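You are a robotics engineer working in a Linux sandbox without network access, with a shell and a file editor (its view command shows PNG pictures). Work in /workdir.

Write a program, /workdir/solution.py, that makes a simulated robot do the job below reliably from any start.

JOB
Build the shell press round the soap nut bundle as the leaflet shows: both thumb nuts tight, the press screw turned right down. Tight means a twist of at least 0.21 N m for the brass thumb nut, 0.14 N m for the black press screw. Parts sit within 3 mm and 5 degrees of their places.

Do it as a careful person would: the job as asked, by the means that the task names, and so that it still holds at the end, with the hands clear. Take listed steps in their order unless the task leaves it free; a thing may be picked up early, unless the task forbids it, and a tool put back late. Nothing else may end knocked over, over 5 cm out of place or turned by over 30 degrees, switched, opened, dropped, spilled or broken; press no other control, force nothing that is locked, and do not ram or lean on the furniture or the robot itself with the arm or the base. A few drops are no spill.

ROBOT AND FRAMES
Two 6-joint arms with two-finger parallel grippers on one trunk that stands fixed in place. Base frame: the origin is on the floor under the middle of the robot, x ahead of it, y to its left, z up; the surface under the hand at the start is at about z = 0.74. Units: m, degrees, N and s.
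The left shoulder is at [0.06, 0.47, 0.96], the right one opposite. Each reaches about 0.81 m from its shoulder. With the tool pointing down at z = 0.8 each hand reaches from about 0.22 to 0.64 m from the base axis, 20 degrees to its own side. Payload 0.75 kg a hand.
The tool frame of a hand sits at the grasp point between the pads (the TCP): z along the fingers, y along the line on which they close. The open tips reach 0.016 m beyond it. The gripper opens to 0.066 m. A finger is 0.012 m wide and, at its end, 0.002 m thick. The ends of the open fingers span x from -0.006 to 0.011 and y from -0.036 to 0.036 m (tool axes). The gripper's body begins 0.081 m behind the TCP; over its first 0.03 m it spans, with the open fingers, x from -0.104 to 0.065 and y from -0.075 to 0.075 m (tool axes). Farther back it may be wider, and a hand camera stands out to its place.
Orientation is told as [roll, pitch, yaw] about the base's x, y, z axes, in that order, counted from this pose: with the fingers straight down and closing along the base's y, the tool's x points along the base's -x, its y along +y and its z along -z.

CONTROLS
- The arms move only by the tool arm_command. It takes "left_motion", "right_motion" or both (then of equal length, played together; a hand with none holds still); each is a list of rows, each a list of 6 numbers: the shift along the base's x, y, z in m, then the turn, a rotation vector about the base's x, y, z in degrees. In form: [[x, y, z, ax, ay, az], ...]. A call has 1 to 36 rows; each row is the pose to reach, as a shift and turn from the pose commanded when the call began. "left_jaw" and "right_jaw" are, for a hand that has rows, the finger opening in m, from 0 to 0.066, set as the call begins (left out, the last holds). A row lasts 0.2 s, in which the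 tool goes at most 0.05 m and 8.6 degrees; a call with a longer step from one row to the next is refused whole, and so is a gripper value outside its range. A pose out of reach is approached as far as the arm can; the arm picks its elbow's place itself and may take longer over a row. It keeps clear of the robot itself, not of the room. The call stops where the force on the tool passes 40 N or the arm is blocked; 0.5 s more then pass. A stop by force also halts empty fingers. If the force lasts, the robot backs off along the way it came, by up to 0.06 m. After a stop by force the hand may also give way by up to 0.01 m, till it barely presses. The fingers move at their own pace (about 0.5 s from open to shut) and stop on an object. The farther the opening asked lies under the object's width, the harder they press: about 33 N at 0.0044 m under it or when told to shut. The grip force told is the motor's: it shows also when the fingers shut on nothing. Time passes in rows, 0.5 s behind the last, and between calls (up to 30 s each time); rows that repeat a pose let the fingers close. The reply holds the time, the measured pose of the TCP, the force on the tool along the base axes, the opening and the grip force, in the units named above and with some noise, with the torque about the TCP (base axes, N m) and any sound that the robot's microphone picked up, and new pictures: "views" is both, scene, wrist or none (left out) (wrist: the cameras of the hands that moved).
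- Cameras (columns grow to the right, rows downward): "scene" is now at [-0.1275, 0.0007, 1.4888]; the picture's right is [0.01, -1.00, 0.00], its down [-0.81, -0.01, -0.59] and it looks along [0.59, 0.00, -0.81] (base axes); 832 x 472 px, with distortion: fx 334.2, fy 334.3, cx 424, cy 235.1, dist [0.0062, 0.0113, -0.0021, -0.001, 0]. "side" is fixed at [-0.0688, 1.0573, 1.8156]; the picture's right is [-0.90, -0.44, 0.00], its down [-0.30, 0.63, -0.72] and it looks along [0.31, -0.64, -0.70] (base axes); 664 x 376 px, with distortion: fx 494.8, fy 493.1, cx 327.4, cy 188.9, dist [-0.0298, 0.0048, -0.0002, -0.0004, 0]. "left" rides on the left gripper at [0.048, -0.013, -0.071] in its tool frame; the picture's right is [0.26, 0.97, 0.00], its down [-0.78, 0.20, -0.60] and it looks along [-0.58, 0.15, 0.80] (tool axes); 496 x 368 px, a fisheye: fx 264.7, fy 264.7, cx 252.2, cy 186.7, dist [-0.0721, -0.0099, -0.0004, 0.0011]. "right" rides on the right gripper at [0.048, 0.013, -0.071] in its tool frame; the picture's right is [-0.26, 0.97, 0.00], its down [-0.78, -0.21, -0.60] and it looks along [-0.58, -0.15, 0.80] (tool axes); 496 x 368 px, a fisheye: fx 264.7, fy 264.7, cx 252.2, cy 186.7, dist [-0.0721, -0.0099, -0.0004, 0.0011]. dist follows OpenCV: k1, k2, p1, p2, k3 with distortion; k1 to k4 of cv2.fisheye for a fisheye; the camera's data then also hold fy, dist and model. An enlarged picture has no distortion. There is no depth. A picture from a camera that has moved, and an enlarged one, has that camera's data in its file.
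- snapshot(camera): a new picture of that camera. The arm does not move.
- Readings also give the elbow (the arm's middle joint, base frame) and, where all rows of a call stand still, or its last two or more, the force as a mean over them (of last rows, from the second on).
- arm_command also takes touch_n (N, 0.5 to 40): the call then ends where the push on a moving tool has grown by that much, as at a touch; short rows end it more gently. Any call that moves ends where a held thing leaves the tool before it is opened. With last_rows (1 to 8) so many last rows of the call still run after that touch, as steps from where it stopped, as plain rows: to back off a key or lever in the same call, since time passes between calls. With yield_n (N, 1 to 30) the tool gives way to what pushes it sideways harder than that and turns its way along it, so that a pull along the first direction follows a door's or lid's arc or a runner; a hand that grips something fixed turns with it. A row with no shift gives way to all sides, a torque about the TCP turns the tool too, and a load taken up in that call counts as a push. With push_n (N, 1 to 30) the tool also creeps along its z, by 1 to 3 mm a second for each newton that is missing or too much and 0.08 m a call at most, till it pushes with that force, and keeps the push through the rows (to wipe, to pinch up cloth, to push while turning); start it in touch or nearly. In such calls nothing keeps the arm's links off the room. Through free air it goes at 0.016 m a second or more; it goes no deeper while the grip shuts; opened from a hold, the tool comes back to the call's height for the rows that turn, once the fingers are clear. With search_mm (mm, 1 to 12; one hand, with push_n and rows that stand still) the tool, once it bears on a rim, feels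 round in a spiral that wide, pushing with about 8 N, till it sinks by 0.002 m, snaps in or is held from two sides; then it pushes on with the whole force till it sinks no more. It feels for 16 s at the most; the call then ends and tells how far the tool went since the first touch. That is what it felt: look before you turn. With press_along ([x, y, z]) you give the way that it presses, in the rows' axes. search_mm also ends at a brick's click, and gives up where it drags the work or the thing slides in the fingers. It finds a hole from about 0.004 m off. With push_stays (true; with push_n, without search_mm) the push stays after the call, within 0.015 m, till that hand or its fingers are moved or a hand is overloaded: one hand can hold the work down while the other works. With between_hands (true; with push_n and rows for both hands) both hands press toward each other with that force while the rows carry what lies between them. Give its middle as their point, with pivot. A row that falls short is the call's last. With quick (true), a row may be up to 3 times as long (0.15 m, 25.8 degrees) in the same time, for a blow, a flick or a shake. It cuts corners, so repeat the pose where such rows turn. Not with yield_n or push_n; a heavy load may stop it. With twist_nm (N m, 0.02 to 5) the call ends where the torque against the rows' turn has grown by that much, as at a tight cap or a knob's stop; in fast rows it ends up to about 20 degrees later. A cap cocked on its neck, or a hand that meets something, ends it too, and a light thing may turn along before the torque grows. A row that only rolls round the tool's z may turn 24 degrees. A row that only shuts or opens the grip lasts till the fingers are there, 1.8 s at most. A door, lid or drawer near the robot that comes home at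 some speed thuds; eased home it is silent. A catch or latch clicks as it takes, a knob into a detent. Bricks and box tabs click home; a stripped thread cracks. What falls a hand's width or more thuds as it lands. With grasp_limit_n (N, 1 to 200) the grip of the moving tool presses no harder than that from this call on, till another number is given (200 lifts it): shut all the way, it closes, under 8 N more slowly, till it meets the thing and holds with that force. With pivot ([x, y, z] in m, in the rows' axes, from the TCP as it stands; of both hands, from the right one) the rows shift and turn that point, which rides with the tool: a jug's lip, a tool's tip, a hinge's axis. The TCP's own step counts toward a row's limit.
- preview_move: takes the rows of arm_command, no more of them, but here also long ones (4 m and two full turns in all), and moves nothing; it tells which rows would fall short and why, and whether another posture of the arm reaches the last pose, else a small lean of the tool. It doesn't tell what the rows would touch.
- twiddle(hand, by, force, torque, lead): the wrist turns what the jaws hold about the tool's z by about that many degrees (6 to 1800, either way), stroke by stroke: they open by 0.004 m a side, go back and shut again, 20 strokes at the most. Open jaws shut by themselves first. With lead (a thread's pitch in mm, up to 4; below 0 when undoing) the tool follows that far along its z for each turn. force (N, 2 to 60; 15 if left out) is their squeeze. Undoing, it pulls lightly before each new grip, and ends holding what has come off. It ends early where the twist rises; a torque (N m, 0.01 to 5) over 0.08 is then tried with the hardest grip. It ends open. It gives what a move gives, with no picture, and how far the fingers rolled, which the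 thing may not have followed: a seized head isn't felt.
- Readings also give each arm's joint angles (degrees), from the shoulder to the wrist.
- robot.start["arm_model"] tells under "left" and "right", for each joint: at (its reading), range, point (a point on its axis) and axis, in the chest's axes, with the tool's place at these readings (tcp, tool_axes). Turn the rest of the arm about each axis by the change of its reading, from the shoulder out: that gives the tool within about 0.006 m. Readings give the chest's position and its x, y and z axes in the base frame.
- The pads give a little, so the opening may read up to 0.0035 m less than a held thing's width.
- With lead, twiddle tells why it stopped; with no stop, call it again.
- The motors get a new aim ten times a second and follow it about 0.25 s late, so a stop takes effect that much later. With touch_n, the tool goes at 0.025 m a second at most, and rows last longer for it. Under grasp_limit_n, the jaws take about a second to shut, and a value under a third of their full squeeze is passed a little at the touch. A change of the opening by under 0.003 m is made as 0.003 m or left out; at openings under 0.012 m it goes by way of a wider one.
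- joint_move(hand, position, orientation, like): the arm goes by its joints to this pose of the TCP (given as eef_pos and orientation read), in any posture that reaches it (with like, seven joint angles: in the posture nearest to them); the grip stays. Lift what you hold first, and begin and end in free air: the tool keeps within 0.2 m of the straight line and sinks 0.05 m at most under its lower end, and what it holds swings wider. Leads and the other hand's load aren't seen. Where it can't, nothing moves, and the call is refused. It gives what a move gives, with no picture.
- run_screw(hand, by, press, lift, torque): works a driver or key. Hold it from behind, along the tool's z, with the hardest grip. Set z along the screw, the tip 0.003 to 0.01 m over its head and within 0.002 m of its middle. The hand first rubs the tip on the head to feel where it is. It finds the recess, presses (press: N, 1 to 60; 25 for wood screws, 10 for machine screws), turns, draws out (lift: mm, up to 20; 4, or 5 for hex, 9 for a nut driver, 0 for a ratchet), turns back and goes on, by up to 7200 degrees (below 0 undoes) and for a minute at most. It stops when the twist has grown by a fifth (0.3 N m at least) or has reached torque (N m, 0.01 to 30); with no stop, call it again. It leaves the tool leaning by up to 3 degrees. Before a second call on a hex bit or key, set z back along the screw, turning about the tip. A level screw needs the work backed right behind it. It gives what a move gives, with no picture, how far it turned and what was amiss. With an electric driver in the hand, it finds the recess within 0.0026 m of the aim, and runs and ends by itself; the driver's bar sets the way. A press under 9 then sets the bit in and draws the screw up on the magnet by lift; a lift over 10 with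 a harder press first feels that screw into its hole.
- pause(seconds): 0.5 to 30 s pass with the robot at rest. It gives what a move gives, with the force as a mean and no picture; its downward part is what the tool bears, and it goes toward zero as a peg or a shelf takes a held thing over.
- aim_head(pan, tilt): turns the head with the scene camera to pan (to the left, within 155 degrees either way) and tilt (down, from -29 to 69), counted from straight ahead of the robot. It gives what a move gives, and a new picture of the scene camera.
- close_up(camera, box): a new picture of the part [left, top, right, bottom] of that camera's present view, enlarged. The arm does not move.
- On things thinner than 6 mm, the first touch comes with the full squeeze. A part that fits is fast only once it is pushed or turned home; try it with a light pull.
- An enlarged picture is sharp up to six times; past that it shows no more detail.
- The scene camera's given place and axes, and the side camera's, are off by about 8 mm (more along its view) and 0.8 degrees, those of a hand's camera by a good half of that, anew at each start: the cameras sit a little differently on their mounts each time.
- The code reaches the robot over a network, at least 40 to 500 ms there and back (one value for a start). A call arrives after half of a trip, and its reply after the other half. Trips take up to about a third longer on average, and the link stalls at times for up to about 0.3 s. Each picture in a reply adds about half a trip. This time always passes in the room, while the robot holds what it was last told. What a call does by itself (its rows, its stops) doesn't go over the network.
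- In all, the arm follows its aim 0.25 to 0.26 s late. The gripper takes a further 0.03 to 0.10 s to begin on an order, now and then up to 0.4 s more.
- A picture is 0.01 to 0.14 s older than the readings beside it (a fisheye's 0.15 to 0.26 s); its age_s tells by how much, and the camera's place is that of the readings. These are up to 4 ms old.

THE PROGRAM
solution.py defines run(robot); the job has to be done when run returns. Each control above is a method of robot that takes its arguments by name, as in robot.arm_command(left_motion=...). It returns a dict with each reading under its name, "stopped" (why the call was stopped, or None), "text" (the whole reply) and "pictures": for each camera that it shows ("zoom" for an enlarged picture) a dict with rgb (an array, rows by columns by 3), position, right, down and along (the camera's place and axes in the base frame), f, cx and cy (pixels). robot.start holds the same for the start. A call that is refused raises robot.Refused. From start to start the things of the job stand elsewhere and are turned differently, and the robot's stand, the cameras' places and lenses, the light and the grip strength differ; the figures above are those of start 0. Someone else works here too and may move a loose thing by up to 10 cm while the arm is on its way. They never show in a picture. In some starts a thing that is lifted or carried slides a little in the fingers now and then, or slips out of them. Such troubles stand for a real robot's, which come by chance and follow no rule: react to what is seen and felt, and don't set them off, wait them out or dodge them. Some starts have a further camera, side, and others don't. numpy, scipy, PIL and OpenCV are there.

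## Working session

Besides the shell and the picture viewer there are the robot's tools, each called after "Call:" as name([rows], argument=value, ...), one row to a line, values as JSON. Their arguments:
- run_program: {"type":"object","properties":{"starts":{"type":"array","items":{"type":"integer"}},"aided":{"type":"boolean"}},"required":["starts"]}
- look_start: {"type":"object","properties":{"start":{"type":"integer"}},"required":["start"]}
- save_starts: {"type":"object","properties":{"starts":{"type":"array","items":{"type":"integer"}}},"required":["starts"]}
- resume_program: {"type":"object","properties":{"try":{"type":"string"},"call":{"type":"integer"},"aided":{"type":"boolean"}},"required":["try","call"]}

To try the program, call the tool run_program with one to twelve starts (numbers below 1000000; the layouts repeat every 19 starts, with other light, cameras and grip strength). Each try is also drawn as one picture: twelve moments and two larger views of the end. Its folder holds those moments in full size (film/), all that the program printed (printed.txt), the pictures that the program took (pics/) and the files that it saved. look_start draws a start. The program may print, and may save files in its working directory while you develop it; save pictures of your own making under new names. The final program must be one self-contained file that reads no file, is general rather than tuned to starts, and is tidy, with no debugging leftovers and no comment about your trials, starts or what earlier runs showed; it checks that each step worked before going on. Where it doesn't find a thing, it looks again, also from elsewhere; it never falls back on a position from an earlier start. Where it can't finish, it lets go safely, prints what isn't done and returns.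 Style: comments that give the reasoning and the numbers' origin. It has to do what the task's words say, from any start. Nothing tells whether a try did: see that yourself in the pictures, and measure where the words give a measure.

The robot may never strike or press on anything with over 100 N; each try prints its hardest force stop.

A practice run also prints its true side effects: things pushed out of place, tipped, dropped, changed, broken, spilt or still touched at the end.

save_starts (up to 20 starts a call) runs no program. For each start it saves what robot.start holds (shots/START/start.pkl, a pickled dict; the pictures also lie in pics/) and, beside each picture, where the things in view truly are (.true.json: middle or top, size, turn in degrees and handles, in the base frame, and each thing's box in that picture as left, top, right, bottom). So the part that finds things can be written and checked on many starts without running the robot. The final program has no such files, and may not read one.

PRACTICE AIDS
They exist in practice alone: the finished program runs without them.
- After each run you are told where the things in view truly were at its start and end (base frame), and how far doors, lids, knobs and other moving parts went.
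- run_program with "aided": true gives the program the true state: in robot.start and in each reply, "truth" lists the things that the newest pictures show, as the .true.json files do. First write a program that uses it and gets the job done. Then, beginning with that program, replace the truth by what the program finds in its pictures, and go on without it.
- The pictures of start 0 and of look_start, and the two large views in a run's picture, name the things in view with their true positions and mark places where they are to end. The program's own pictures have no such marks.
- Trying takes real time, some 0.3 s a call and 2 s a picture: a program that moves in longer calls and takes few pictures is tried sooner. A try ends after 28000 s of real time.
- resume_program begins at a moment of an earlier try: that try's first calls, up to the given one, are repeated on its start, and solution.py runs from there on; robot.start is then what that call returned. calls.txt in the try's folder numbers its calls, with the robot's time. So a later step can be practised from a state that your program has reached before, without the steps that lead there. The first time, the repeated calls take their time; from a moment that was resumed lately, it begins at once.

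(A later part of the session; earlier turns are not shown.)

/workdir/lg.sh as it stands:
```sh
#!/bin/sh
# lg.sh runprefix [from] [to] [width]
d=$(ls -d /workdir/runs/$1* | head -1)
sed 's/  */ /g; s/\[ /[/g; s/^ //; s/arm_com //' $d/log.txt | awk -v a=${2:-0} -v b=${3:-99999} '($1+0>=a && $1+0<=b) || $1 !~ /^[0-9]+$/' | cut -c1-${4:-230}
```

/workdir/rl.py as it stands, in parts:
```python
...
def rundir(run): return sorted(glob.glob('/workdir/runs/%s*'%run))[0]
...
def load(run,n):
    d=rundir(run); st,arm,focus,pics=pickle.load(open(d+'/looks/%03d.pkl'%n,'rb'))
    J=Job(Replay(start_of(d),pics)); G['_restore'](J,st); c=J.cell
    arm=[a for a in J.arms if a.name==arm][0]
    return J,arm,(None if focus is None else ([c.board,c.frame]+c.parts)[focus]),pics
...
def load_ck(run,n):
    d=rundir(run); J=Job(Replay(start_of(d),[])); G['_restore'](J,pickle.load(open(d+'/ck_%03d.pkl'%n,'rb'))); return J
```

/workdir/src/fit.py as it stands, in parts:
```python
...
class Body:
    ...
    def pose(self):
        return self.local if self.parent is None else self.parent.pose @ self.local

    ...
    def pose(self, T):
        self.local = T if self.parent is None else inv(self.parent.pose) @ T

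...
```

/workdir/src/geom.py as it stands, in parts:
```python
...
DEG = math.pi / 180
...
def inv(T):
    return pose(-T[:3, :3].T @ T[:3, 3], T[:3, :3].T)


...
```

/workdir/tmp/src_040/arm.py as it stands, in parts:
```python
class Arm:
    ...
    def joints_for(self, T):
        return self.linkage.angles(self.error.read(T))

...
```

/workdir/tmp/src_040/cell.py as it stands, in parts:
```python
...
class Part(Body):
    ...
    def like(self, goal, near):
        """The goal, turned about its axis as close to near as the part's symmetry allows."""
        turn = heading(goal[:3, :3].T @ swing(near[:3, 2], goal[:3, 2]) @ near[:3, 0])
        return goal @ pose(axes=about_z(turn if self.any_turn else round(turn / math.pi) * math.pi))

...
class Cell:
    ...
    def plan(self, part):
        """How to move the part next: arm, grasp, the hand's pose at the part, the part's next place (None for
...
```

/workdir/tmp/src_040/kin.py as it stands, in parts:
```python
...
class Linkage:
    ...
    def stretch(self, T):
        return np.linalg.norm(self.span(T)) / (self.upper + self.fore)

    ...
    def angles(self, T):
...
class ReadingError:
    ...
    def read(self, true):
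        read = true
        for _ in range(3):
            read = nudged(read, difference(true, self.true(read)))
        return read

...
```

```bash
cd /workdir && export OMP_NUM_THREADS=1; export PYTHONPATH=/workdir:$PYTHONPATH; python3 tmp/t56.py 041_start42:240:2; python3 - <<'EOF'
from rl import *
import glob,re
# shoulder pitch of all pick poses reached so far
J=load_ck('040_start25',54) if 0 else None
d=rundir('040_start25'); print(sorted(glob.glob(d+'/ck_0[45]*')))
J,arm,focus,pics=load('040_start25',56); c=J.cell
arm_,grasp,T,place,planned=c.plan(c.parts[0]); print(arm_.name,arm_.joints_for(T)/DEG, arm_.linkage.stretch(arm_.error.read(T)),arm_.linkage.upper,arm_.linkage.fore,arm_.linkage.hand)
J,arm,focus,pics=load('041_start41',381); c=J.cell; p=c.parts[6]
T=p.like(p.pose,arm.hand.pose@inv(p.grasp(45)))@p.grasp(45); print(arm.joints/DEG,arm.joints_for(T)/DEG, (arm.linkage.angles(arm.command)-arm.joints)/DEG)
EOF
./lg.sh 040_start25 58 85 200 | grep "PLAN\|settled\|SETB\|TEXT"; grep -c "out of reach" runs/0[34]*/log.txt | grep -v ":0"
```

```text
## 041_start42:240:2 basket [212.89 182.54 763.48] t88.2 found True frame [264.29 -42.71 739.64] t0.0 y90.2
  picks [] 1s
   no arm can bring the basket to its place
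     (np.float64(-2.1935311483267936), 'l', 90, 0, 230, array([11. , 65.2, -0.7, -2.2]), array([1, 1, 0, 0]), np.float64(0.4619208244241966))
     (np.float64(-2.3507408633923754), 'l', -105, 0, 50, array([29.5, 99.3, -2.4, -0.8]), array([0, 1, 0, 0]), np.float64(1.1369683897709393))
     (np.float64(-2.42065690893567), 'l', -90, 0, 50, array([35.5, 66.5, -2.4, -0.5]), array([0, 1, 0, 0]), np.float64(0.8923731695804024))
     (np.float64(-2.5398203476950654), 'l', -120, 0, 50, array([16.1, 98.6, -2.5, -1. ]), array([0, 0, 0, 0]), np.float64(1.6417978219449896))
['/workdir/runs/040_start25/ck_040.pkl', '/workdir/runs/040_start25/ck_049.pkl', '/workdir/runs/040_start25/ck_058.pkl']
right [39.46 81.3  26.78  2.95 20.13 -5.85] 0.9728260821072597 0.30584291910199923 0.30004290381964777 0.19972443516395683
[-37.7   79.15  31.29  35.78  30.09 -54.27] [-37.03  85.79  19.97  31.99  33.81 -48.92] [ 0.24 -0.59 -0.58 -0.21 -0.06  0.45]
58 139 TEXT {} right hand out of reach, approached as far as the arm can: row 7 (row 7: joint 2 at its end (1 is at the shoulder); short by 0.004 m and 0.0 degrees)
58 139 !! SETBACK in send : a move ended early: right hand out of reach, approached as far as the arm can
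68 152 PLAN cup right lean 52 skew 0 (array([434.8, -109.9, 748. ]), 0)
78 197 settled [0.8 -0.4 0.1] rot [-0. 0.1 -0.1]
85 217 settled [-1.5 2.1 -1. ] rot [-0.1 0.3 -0.1]
runs/030_start19/log.txt:4
runs/030_start22/log.txt:2
runs/030_start23/log.txt:4
runs/030_start24/log.txt:2
runs/030_start27/log.txt:8
runs/039_start26/log.txt:2
runs/040_start25/log.txt:2
runs/041_start41/log.txt:2
runs/041_start44/log.txt:4
```

```bash
cd /workdir && ls && wc -l src/*.py && cat src/geom.py src/parts.py
```

```text
__pycache__
build.sh
dev.sh
devlib.py
exp
lg.sh
mont.py
pics
rl.py
runs
shots
solution.py
src
start0
sum.sh
tight.py
tmp
   215 src/arm.py
   373 src/cell.py
   159 src/eyes.py
   272 src/find.py
   218 src/fit.py
   353 src/geom.py
   456 src/job.py
   136 src/kin.py
   101 src/parts.py
  2283 total
import contextlib
import copy
import functools
import itertools
import math

import cv2
import numpy as np
from scipy.ndimage import gaussian_filter1d
from scipy.spatial import ConvexHull
from scipy.spatial.transform import Rotation

MM = 0.001
DEG = math.pi / 180
UP = np.array([0.0, 0.0, 1.0])
DOWN = np.diag([-1.0, 1.0, -1.0])  # the tool's axes at orientation [0, 0, 0]
DIRECTIONS = 12  # edge directions told apart


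# ----------------------------------------------------------------------------
# Poses are 4x4 matrices; lengths are metres and angles radians unless marked.
# ----------------------------------------------------------------------------

def unit(v):
    v = np.asarray(v, float)
    return v / (np.linalg.norm(v, axis=-1, keepdims=True) + 1e-12)


def rot(vector):
    return Rotation.from_rotvec(np.asarray(vector, float)).as_matrix()


def rotvec(matrix):
    return Rotation.from_matrix(matrix[:3, :3]).as_rotvec()


def pose(position=(0, 0, 0), axes=None):
    T = np.eye(4)
    T[:3, 3] = position
    if axes is not None:
        T[:3, :3] = axes
    return T


def inv(T):
    return pose(-T[:3, :3].T @ T[:3, 3], T[:3, :3].T)


def apply(T, points):
    return np.asarray(points, float) @ T[:3, :3].T + T[:3, 3]


def nudged(T, change):
    """T shifted by change[:3] and turned about its own origin by change[3:]."""
    return pose(T[:3, 3] + change[:3], rot(change[3:6]) @ T[:3, :3])


def difference(T, reference):
    """The change that nudges reference onto T."""
    return np.r_[T[:3, 3] - reference[:3, 3], rotvec(T[:3, :3] @ reference[:3, :3].T)]


def shifted(T, shift):
    return pose(T[:3, 3] + shift, T[:3, :3])


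def swing(a, b):
    """The smallest rotation that takes direction a to direction b."""
    a, b = unit(a), unit(b)
    axis = np.cross(a, b)
    return rot(unit(axis) * math.atan2(np.linalg.norm(axis), a @ b))


def angle_between(a, b):
    return math.acos(np.clip(unit(a) @ unit(b), -1, 1))


def heading(v):
    return math.atan2(v[1], v[0])


def wrap(angle):
    return (angle + math.pi) % (2 * math.pi) - math.pi


# ----------------------------------------------------------------------------
# Shapes: the edges that a camera sees of a thing, and the solids that hide them.
# ----------------------------------------------------------------------------

class Shape:
    """Built in millimetres, kept in metres."""

    STEP = 2.0  # mm between edge samples

    def __init__(self, period=None):
        """period: the turn about z after which it looks the same again; None if it is round."""
        self.round = period is None
        self.period = period or 2 * math.pi
        self.turns = 1 if self.round else round(period / (7.5 * DEG if period > 2 else 20 * DEG))
        self.edges = np.zeros((0, 13))  # point, tangent, both faces' normals, 1 if a crease
        self.cones = []                 # x, y, r0, z0, r1, z1: their outline depends on the eye
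        self.tubes = []                 # x, y, inner r, outer r, z0, z1
        self.hulls = []                 # half-spaces of convex solids
        self.skins = []                 # points on each solid, for clearances and silhouettes
        self.floor = None               # half length, half width and height of a slab that things can stand on

    def add(self, points, tangents, first, second, crease):
        columns = [np.broadcast_to(c, points.shape) for c in (points * MM, tangents, first, second)]
        self.edges = np.vstack([self.edges, np.c_[np.hstack(columns), np.full(len(points), crease)]])

    def lathe(self, profile, at=(0, 0), skip=(), smooth=False):
        """A turned surface; the (r, z) profile runs with the material on its left."""
        profile = np.array(profile, float)
        along = unit(np.diff(profile, axis=0))
        normals = np.c_[along[:, 1], -along[:, 0]]
        for i in range(1, len(profile) - 1):
            if i in skip:
                continue
            r, z = profile[i]
            a = np.linspace(0, 2 * math.pi, max(24, int(2 * math.pi * r / self.STEP)), endpoint=False)
            out = np.c_[np.cos(a), np.sin(a), 0 * a]
            faces = [out * n[0] + UP * n[1] for n in normals[i - 1:i + 1]]
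            self.add(out * r + [*at, z], np.cross(UP, out), *faces, not smooth)
        for (r0, z0), (r1, z1) in zip(profile, profile[1:]):
            if z1 - z0 > 1.5:
                self.cones.append(np.array([*at, r0, z0, r1, z1]) * MM)
        return self

    def tube(self, inner, outer, z0, z1, at=(0, 0)):
        self.tubes.append(np.array([*at, inner, outer, z0, z1]) * MM)
        a = np.linspace(0, 2 * math.pi, max(8, int(outer)), endpoint=False)
        heights = np.linspace(z0, z1, 2 + int((z1 - z0) / 8))
        self.skins.append(np.vstack([np.c_[at[0] + outer * np.cos(a), at[1] + outer * np.sin(a), z + 0 * a]
                                     for z in heights]) * MM)
        return self

    def hull(self, points):
        points = np.array(points, float) * MM
        planes = np.unique(ConvexHull(points).equations.round(7), axis=0)
        on = np.abs(points @ planes[:, :3].T + planes[:, 3]) < 1e-6
        ribs = [np.linspace(points[i], points[j], 2 + int(np.linalg.norm(points[i] - points[j]) / (8 * MM)))
                for i, j in itertools.combinations(range(len(points)), 2) if (on[i] & on[j]).sum() > 1]
        self.hulls.append(planes)
        self.skins.append(np.unique(np.vstack(ribs).round(6), axis=0))
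        return self

    def skin(self):
        return np.vstack(self.skins)

    def middle(self):
        return (self.skin.min(axis=0) + self.skin.max(axis=0)) / 2

    def radius(self):
        return np.linalg.norm(self.skin - self.middle, axis=1).max()

    def distance(self, points):
        """How far the nearest of the points is from the solids at least; below zero if inside."""
        gaps = [(points @ planes[:, :3].T + planes[:, 3]).max(axis=1).min() for planes in self.hulls]
        for x, y, inner, outer, z0, z1 in self.tubes:
            r = np.hypot(points[:, 0] - x, points[:, 1] - y)
            sideways = np.maximum(r - outer, inner - r) if inner else r - outer
            gaps.append(np.maximum(sideways, np.maximum(z0 - points[:, 2], points[:, 2] - z1)).min())
        return min(gaps)

    def line(self, a, b, first, second, step=None, crease=True):
        a, b = np.array(a, float), np.array(b, float)
        n = max(2, int(np.linalg.norm(b - a) / (step or self.STEP)))
        self.add(a + np.outer((np.arange(n) + 0.5) / n, b - a), unit(b - a), unit(first), unit(second), crease)
        return self

    def box(self, low, high, radius=0.0, step=None):
        """A block; rounded edges only show where they are its outline, at one of three facets."""
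        bounds = np.array([low, high], float)
        axes = np.eye(3)
        facets = np.linspace(0, math.pi / 2, 4 if radius else 2)
        for k, s, t in itertools.product(range(3), (0, 1), (0, 1)):
            i, j = (k + 1) % 3, (k + 2) % 3
            u, v = axes[i] * (2 * s - 1), axes[j] * (2 * t - 1)
            middle = axes[i] * bounds[s, i] + axes[j] * bounds[t, j] - radius * (u + v)
            normals = [u * math.cos(a) + v * math.sin(a) for a in facets]
            for first, second in zip(normals, normals[1:]):
                at = middle + radius * unit(first + second)
                self.line(at + axes[k] * (low[k] + radius), at + axes[k] * (high[k] - radius),
                          first, second, step, crease=not radius)
        return self.block(bounds[0] + 0.3 * radius, bounds[1] - 0.3 * radius)

    def slab(self, x, y, z, radius, step=None):
        self.floor = np.array([x, y, z]) * MM
        return self.box((-x, -y, 0), (x, y, z), radius, step)

    def block(self, low, high):
        return self.hull(list(itertools.product(*zip(low, high))))

    def outline(self, eye):
        """Points, tangents and facing flags of all edges as seen from eye."""
        e = self.edges
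        towards = eye - e[:, :3]
        first = np.einsum('ij,ij->i', towards, e[:, 6:9]) > 0
        second = np.einsum('ij,ij->i', towards, e[:, 9:12]) > 0
        points, tangents = [e[:, :3]], [e[:, 3:6]]
        facing = [np.where(e[:, 12] > 0, first | second, first ^ second)]
        for x, y, r0, z0, r1, z1 in self.cones:
            flat = eye[:2] - (x, y)
            cosine = (r0 + (r1 - r0) * (eye[2] - z0) / (z1 - z0)) / (np.linalg.norm(flat) + 1e-9)
            n = max(1, round((z1 - z0) / MM / self.STEP))
            for side in (-1, 1):
                a = heading(flat) + side * math.acos(np.clip(cosine, -1, 1))
                low = np.array([x + r0 * math.cos(a), y + r0 * math.sin(a), z0])
                high = np.array([x + r1 * math.cos(a), y + r1 * math.sin(a), z1])
                points.append(low + np.outer((np.arange(n) + 0.5) / n, high - low))
                tangents.append(np.tile(unit(high - low), (n, 1)))
                facing.append(np.full(n, abs(cosine) < 1))
        return np.vstack(points), np.vstack(tangents), np.concatenate(facing)

    def hides(self, points, eye, grow):
        """Which of the points this shape, grown by so much, hides from eye."""
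        ray = eye - points
        ray[np.abs(ray) < 1e-9] = 1e-9
        hidden = np.zeros(len(points), bool)
        for planes in self.hulls:
            slope = ray @ planes[:, :3].T + 1e-12
            t = (grow - planes[:, 3] - points @ planes[:, :3].T) / slope
            enter = np.where(slope < 0, t, 0).max(axis=1)
            leave = np.where(slope > 0, t, 1).min(axis=1)
            hidden |= np.maximum(enter, 0) < np.minimum(leave, 1)
        for x, y, inner, outer, z0, z1 in self.tubes:
            ta, tb = (z0 - grow - points[:, 2]) / ray[:, 2], (z1 + grow - points[:, 2]) / ray[:, 2]
            flat = points[:, :2] - (x, y)
            speed = (ray[:, :2] ** 2).sum(axis=1)
            middle = -(flat * ray[:, :2]).sum(axis=1) / speed
            miss = (flat ** 2).sum(axis=1) - middle ** 2 * speed
            half = np.sqrt(np.maximum((outer + grow) ** 2 - miss, 0) / speed)
            enter = np.maximum(np.maximum(np.minimum(ta, tb), middle - half), 0)
            leave = np.minimum(np.minimum(np.maximum(ta, tb), middle + half), 1)
            bore = np.sqrt(np.maximum((inner - grow) ** 2 - miss, 0) / speed) if inner > max(grow, 0) else 0
            hidden |= (enter < leave) & ((enter < middle - bore) | (leave > middle + bore))
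        return hidden


# ----------------------------------------------------------------------------
# Pictures
# ----------------------------------------------------------------------------

class Picture:
    def __init__(self, data):
        rgb = np.asarray(data['rgb'], np.float32)
        axes = np.array([data['right'], data['down'], data['along']], float).T
        self.told = pose(data['position'], Rotation.from_matrix(axes).as_matrix())
        self.focal = np.array([data['f'], data.get('fy', data['f'])], float)
        self.centre = np.array([data['cx'], data['cy']]) - 0.5  # told from the first pixel's corner
        self.model, self.dist = data.get('model'), data.get('dist')
        self.size = np.array(rgb.shape[1::-1])
        # The square root evens out the contrast of edges in light and in shade.
        self.tone = cv2.GaussianBlur(np.sqrt(rgb * 255 + 400), (0, 0), 0.6)
        self.find_edges()

    def around(self, pixel, half):
        """The square part of the picture round a pixel."""
        left, top = np.clip(pixel - half, 0, self.size - 20).astype(int)
        part = copy.copy(self)
        part.tone = self.tone[top:top + 2 * int(half), left:left + 2 * int(half)]
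        part.centre, part.size = self.centre - (left, top), np.array(part.tone.shape[1::-1])
        part.edges = self.edges[:, top:top + 2 * int(half), left:left + 2 * int(half)]
        part.measure_edges()
        return part

    def project(self, points):
        """Pixels of points given in the camera's axes."""
        flat = points[..., :2] / np.maximum(points[..., 2:], 1e-4)
        r2 = (flat ** 2).sum(axis=-1, keepdims=True)
        if self.model == 'fisheye':
            r = np.sqrt(r2) + 1e-9
            a = np.arctan(r)
            flat = flat / r * a * (1 + sum(k * a ** (2 * i + 2) for i, k in enumerate(self.dist)))
        elif self.model:
            k1, k2, p1, p2, k3 = self.dist
            tangential = np.array([p2, p1])
            flat = flat * (1 + r2 * (k1 + r2 * (k2 + r2 * k3)) + 2 * (flat @ tangential)[..., None]) + r2 * tangential
        return flat * self.focal + self.centre

    def shows(self, points, margin=3):
        pixels = self.project(points)
        ahead = unit(points)[..., 2] > 0.52  # the fisheye's image circle ends 60 degrees off its axis
        return ahead & (pixels > margin).all(axis=-1) & (pixels < self.size - 1 - margin).all(axis=-1)

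    def sample(self, pixels, image=None):
        grid = np.ascontiguousarray(pixels, np.float32)
        return cv2.remap(self.tone if image is None else image, grid, None, cv2.INTER_LINEAR,
                         borderMode=cv2.BORDER_REPLICATE)

    def gradients(self):
        """The direction and strength of the steepest change at each pixel, over the three colours."""
        xx = yy = xy = 0
        for channel in cv2.split(self.tone):
            smooth = cv2.GaussianBlur(channel, (0, 0), 0.7)
            gx, gy = (cv2.Sobel(smooth, cv2.CV_32F, *order) / 8 for order in ((1, 0), (0, 1)))
            xx, yy, xy = xx + gx * gx, yy + gy * gy, xy + gx * gy
        return 0.5 * np.arctan2(2 * xy, xx - yy), np.sqrt(0.5 * (xx + yy + np.hypot(xx - yy, 2 * xy)))

    def find_edges(self):
        """One layer of edge pixels for each direction; the thresholds follow the picture's grain."""
        direction, strength = self.gradients()
        self.grain = max(float(np.percentile(np.append(strength[strength > 0.02], 0), 35)), 0.25)
        dx, dy = ((30 * strength * f(direction)).astype(np.int16) for f in (np.cos, np.sin))
        weak = max(3 * self.grain, 1.2)
        found = cv2.Canny(dx, dy, 30 * weak, 30 * 2 * weak, L2gradient=True) > 0
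        self.edges = np.zeros((DIRECTIONS, *found.shape), bool)
        for k, layer in enumerate(self.edges):
            layer[found] = np.abs(np.cos(direction[found] - k * math.pi / DIRECTIONS)) > math.cos(16 * DEG)
        self.measure_edges()

    def measure_edges(self):
        """The distance to the nearest edge of each direction, as a byte in quarters of a pixel."""
        distances = (cv2.distanceTransform((~layer).astype(np.uint8), cv2.DIST_L2, 5) for layer in self.edges)
        self.edge_distance = [(4 * np.minimum(distance, 63) + 0.5).astype(np.uint8) for distance in distances]

    def edge_credit(self, tolerance):
        """In hundredths: near 1 on an edge of the right direction, less what clutter would earn there by chance."""
        bell = np.round(100 * np.exp(-0.5 * (np.arange(256) / 4 / tolerance) ** 2)).astype(np.uint8)
        credit = np.empty(self.edges.shape, np.int8)
        for k, distance in enumerate(self.edge_distance):
            near = cv2.LUT(distance, bell)
            clutter = cv2.blur(near, (int(10 * tolerance + 20),) * 2)
            credit[k] = cv2.addWeighted(near, 1, clutter, -0.7, 0, dtype=cv2.CV_8S)
        credit[:, [0, -1]] = credit[:, :, [0, -1]] = 0  # what falls outside the picture is looked up here
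        return credit

    def look_up(self, layers, pixels, layer):
        x = np.clip(pixels[..., 0] + 0.5, 0, self.size[0] - 1).astype(np.int32)
        y = np.clip(pixels[..., 1] + 0.5, 0, self.size[1] - 1).astype(np.int32)
        return layers[layer, y, x]

    def earned(self, credit, pixels, layer):
        return self.look_up(credit, pixels, layer) * np.float32(0.01)

    def edges_across(self, pixels, normals, reach, keep=5):
        """The strongest edges on a short line across each predicted edge: offsets and weights."""
        steps = np.arange(-reach - 2, reach + 2.1, 0.5)
        line = pixels[:, None] + steps[:, None] * normals[:, None]
        tangents = (normals @ [[0, 1], [-1, 0]])[:, None]
        lanes = [self.sample(line + k * tangents) for k in (-2, -1, 0, 1, 2)]
        across = np.linalg.norm(gaussian_filter1d(sum(lanes) / 5, 1.2, axis=1, order=1), axis=2) * 2
        along = np.linalg.norm(lanes[3] + lanes[4] - lanes[0] - lanes[1], axis=2) / 6
        low, mid, high = across[:, :-2], across[:, 1:-1], across[:, 2:]
        offsets = steps[1:-1] + 0.25 * (low - high) / np.minimum(low + high - 2 * mid, -1e-6)
        contrast = np.maximum(mid - 1.2 * self.grain, 0)
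        weights = contrast / (contrast + 1.5) * np.exp(-6 * (along[:, 1:-1] / (mid + 1e-6)) ** 2)
        weights *= (mid > low) & (mid >= high) & (np.abs(steps[1:-1]) <= reach)
        best = np.argsort(-weights, axis=1)[:, :keep]
        return np.take_along_axis(offsets, best, 1), np.take_along_axis(weights, best, 1)


# ----------------------------------------------------------------------------
# The kit and the gripper. Sizes are in mm, measured on the parts; each part's origin is the
# middle of its underside.
# ----------------------------------------------------------------------------

TABLE = 0.740
POST = 66 * MM  # from the frame's middle to either post
TIP = 16 * MM  # how far the fingers reach beyond the TCP
PAD = np.array([1, 0, 13]) * MM  # where they bear on a part, in the tool's axes


def board_shape():
    shape = Shape(2 * math.pi).slab(300, 145, 8, 2, step=4)
    for x in (165, 235):  # the bridge's rests
        shape.box((x - 4, -103, 8), (x + 4, -67, 18))
    holder = [(13, 8), (10, 8), (10, 30), (6.5, 30), (6.5, 9)]
    return shape.lathe(holder, at=(200, 80)).tube(6.5, 10, 8, 30, at=(200, 80))


def frame_shape():
    shape = Shape(math.pi).slab(88, 52, 16, 3)
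    ring = [(39, 16), (34.4, 16), (34.4, 21), (31.3, 21), (30.3, 20), (30.3, 16), (0, 16)]
    shape.lathe(ring, skip=(1, 3)).tube(30.3, 34.4, 16, 20.6)
    post = [(12, 16), (7, 16), (7, 129.6), (4, 129.6), (4, 149.4), (2.8, 150.6), (0, 150.6)]
    for x in (-66, 66):
        shape.lathe(post, at=(x, 0), skip=(3, 4)).tube(0, 7, 16, 129.6, (x, 0)).tube(0, 4, 129.6, 150, (x, 0))
    return shape


def cup_shape():
    profile = [(0, 0), (29.5, 0), (29.5, 44), (26.5, 44), (26.5, 3)]
    return Shape().lathe(profile).tube(26.5, 29.5, 0, 44).tube(0, 29.5, 0, 3)


def sieve_shape():
    profile = [(0, 0), (24.4, 0), (25.8, 1.4), (25.8, 6), (29.5, 6), (29.5, 16), (25.7, 16), (24.5, 14.8),
               (24.5, 10), (0, 10)]
    return Shape().lathe(profile, skip=(2, 3)).tube(24.9, 29.5, 6, 16).tube(0, 25, 0, 10)


def basket_shape():
    profile = [(22.4, 5), (22.4, 0), (24, 0), (24, 48), (22.4, 48), (22.4, 5)]
    return Shape().lathe(profile, skip=(1,)).tube(22.4, 24, 0, 48)


def bundle_shape():
    barrel = [(0, 0), (14.8, 0), (18.6, 5), (19.8, 12.5), (19.1, 21.8), (16.5, 27), (9, 30), (0, 30)]
    shape = Shape().lathe(barrel, smooth=True).lathe([(9, 30), (7.5, 30), (5.3, 30), (0, 30)])
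    return shape.tube(0, 19, 5, 22).tube(0, 15.5, 0, 27.5).tube(0, 9, 27.5, 30)


def ram_shape():
    profile = [(0, 0), (21, 0), (21, 8), (9, 8), (9, 29), (8, 30), (0, 30)]
    return Shape().lathe(profile, skip=(4,)).tube(0, 21, 0, 8).tube(0, 9, 8, 29.5)


def bridge_shape():
    shape = Shape(math.pi).box((-82, -15, 0), (82, 15, 12))
    for x in (-66, 66):
        shape.lathe([(7, 12), (4.4, 12), (4.4, 11)], at=(x, 0))
    return shape.lathe([(11, 12), (11, 13.4), (7.6, 13.4), (6.3, 12.2), (6.3, 11)], skip=(2,))


def nut_shape():
    profile = [(4.3, 1), (4.3, 0), (7.5, 0), (7.5, 5), (13.8, 5), (13.8, 14), (4.3, 14), (4.3, 13)]
    return Shape().lathe(profile).tube(0, 13.8, 5, 14).tube(0, 7.5, 0, 5)


def screw_shape():
    shape = Shape(math.pi / 3).lathe([(0, 0), (4.6, 0), (5.9, 1.3), (5.9, 38.3)], skip=(2,)).tube(0, 5.9, 0, 38.3)
    # The knob has six lobes, one of them on the x axis, and a 1 mm chamfer on top.
    a = np.arange(72) * math.pi / 36
    out = np.c_[np.cos(a), np.sin(a), 0 * a]
    r = 21.1 + 1.9 * np.cos(6 * a)[:, None]
    tangents = unit(np.cross(UP, out) * r - out * 6 * 1.9 * np.sin(6 * a)[:, None])
    normals = np.cross(tangents, UP)
    shape.add(out * r + UP * 38.3, tangents, normals, -UP, True)
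    shape.add(out * r + UP * 49, tangents, normals, unit(normals + UP), False)
    shape.add(out * (r - 1) + UP * 50, tangents, unit(normals + UP), UP, True)
    for lobe in out[::12, :2] * 17:
        shape.lathe([(6, 38.3), (6, 49)], lobe).tube(0, 6, 38.3, 49.3, lobe)
    return shape.tube(0, 19.2, 38.3, 49.3)


def finger_shape(side):
    """In the tool's axes with the jaws shut. Three straight edges outline it in the hand's camera."""
    mirror = np.array([1, side, 1])
    corners = [(x, y, z) for xs, ys, z in (((-1.2, 8.7), (0, 2), 16), ((-23, 21), (6, 28), -45),
                                           ((-23, 23), (4, 28), -81)) for x in xs for y in ys]
    shape = Shape().hull(np.array(corners) * mirror)
    for a, b in (((8.7, 0, 16), (-1.2, 0, 16)), ((-1.2, 0, 16), (-17.6, 4.5, -30)), ((8.7, 1.9, 16), (13.9, 13.2, -10))):
        shape.line(mirror * a, mirror * b, (1, 0, -1), (1, 0, -1), step=1)
    return shape


def palm_shape(side):
    """The finger rail, the wrist, the unused camera on one side and the fisheye on the other."""
    shape = Shape().block((-30, -75, -111), (30, 75, -81)).block((-35, -45, -235), (35, 45, -111))
    return shape.block((-104, -25, -145), (-30, 25, -81)).block((30, 13 * side - 12, -95), (66, 13 * side + 12, -66))
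```

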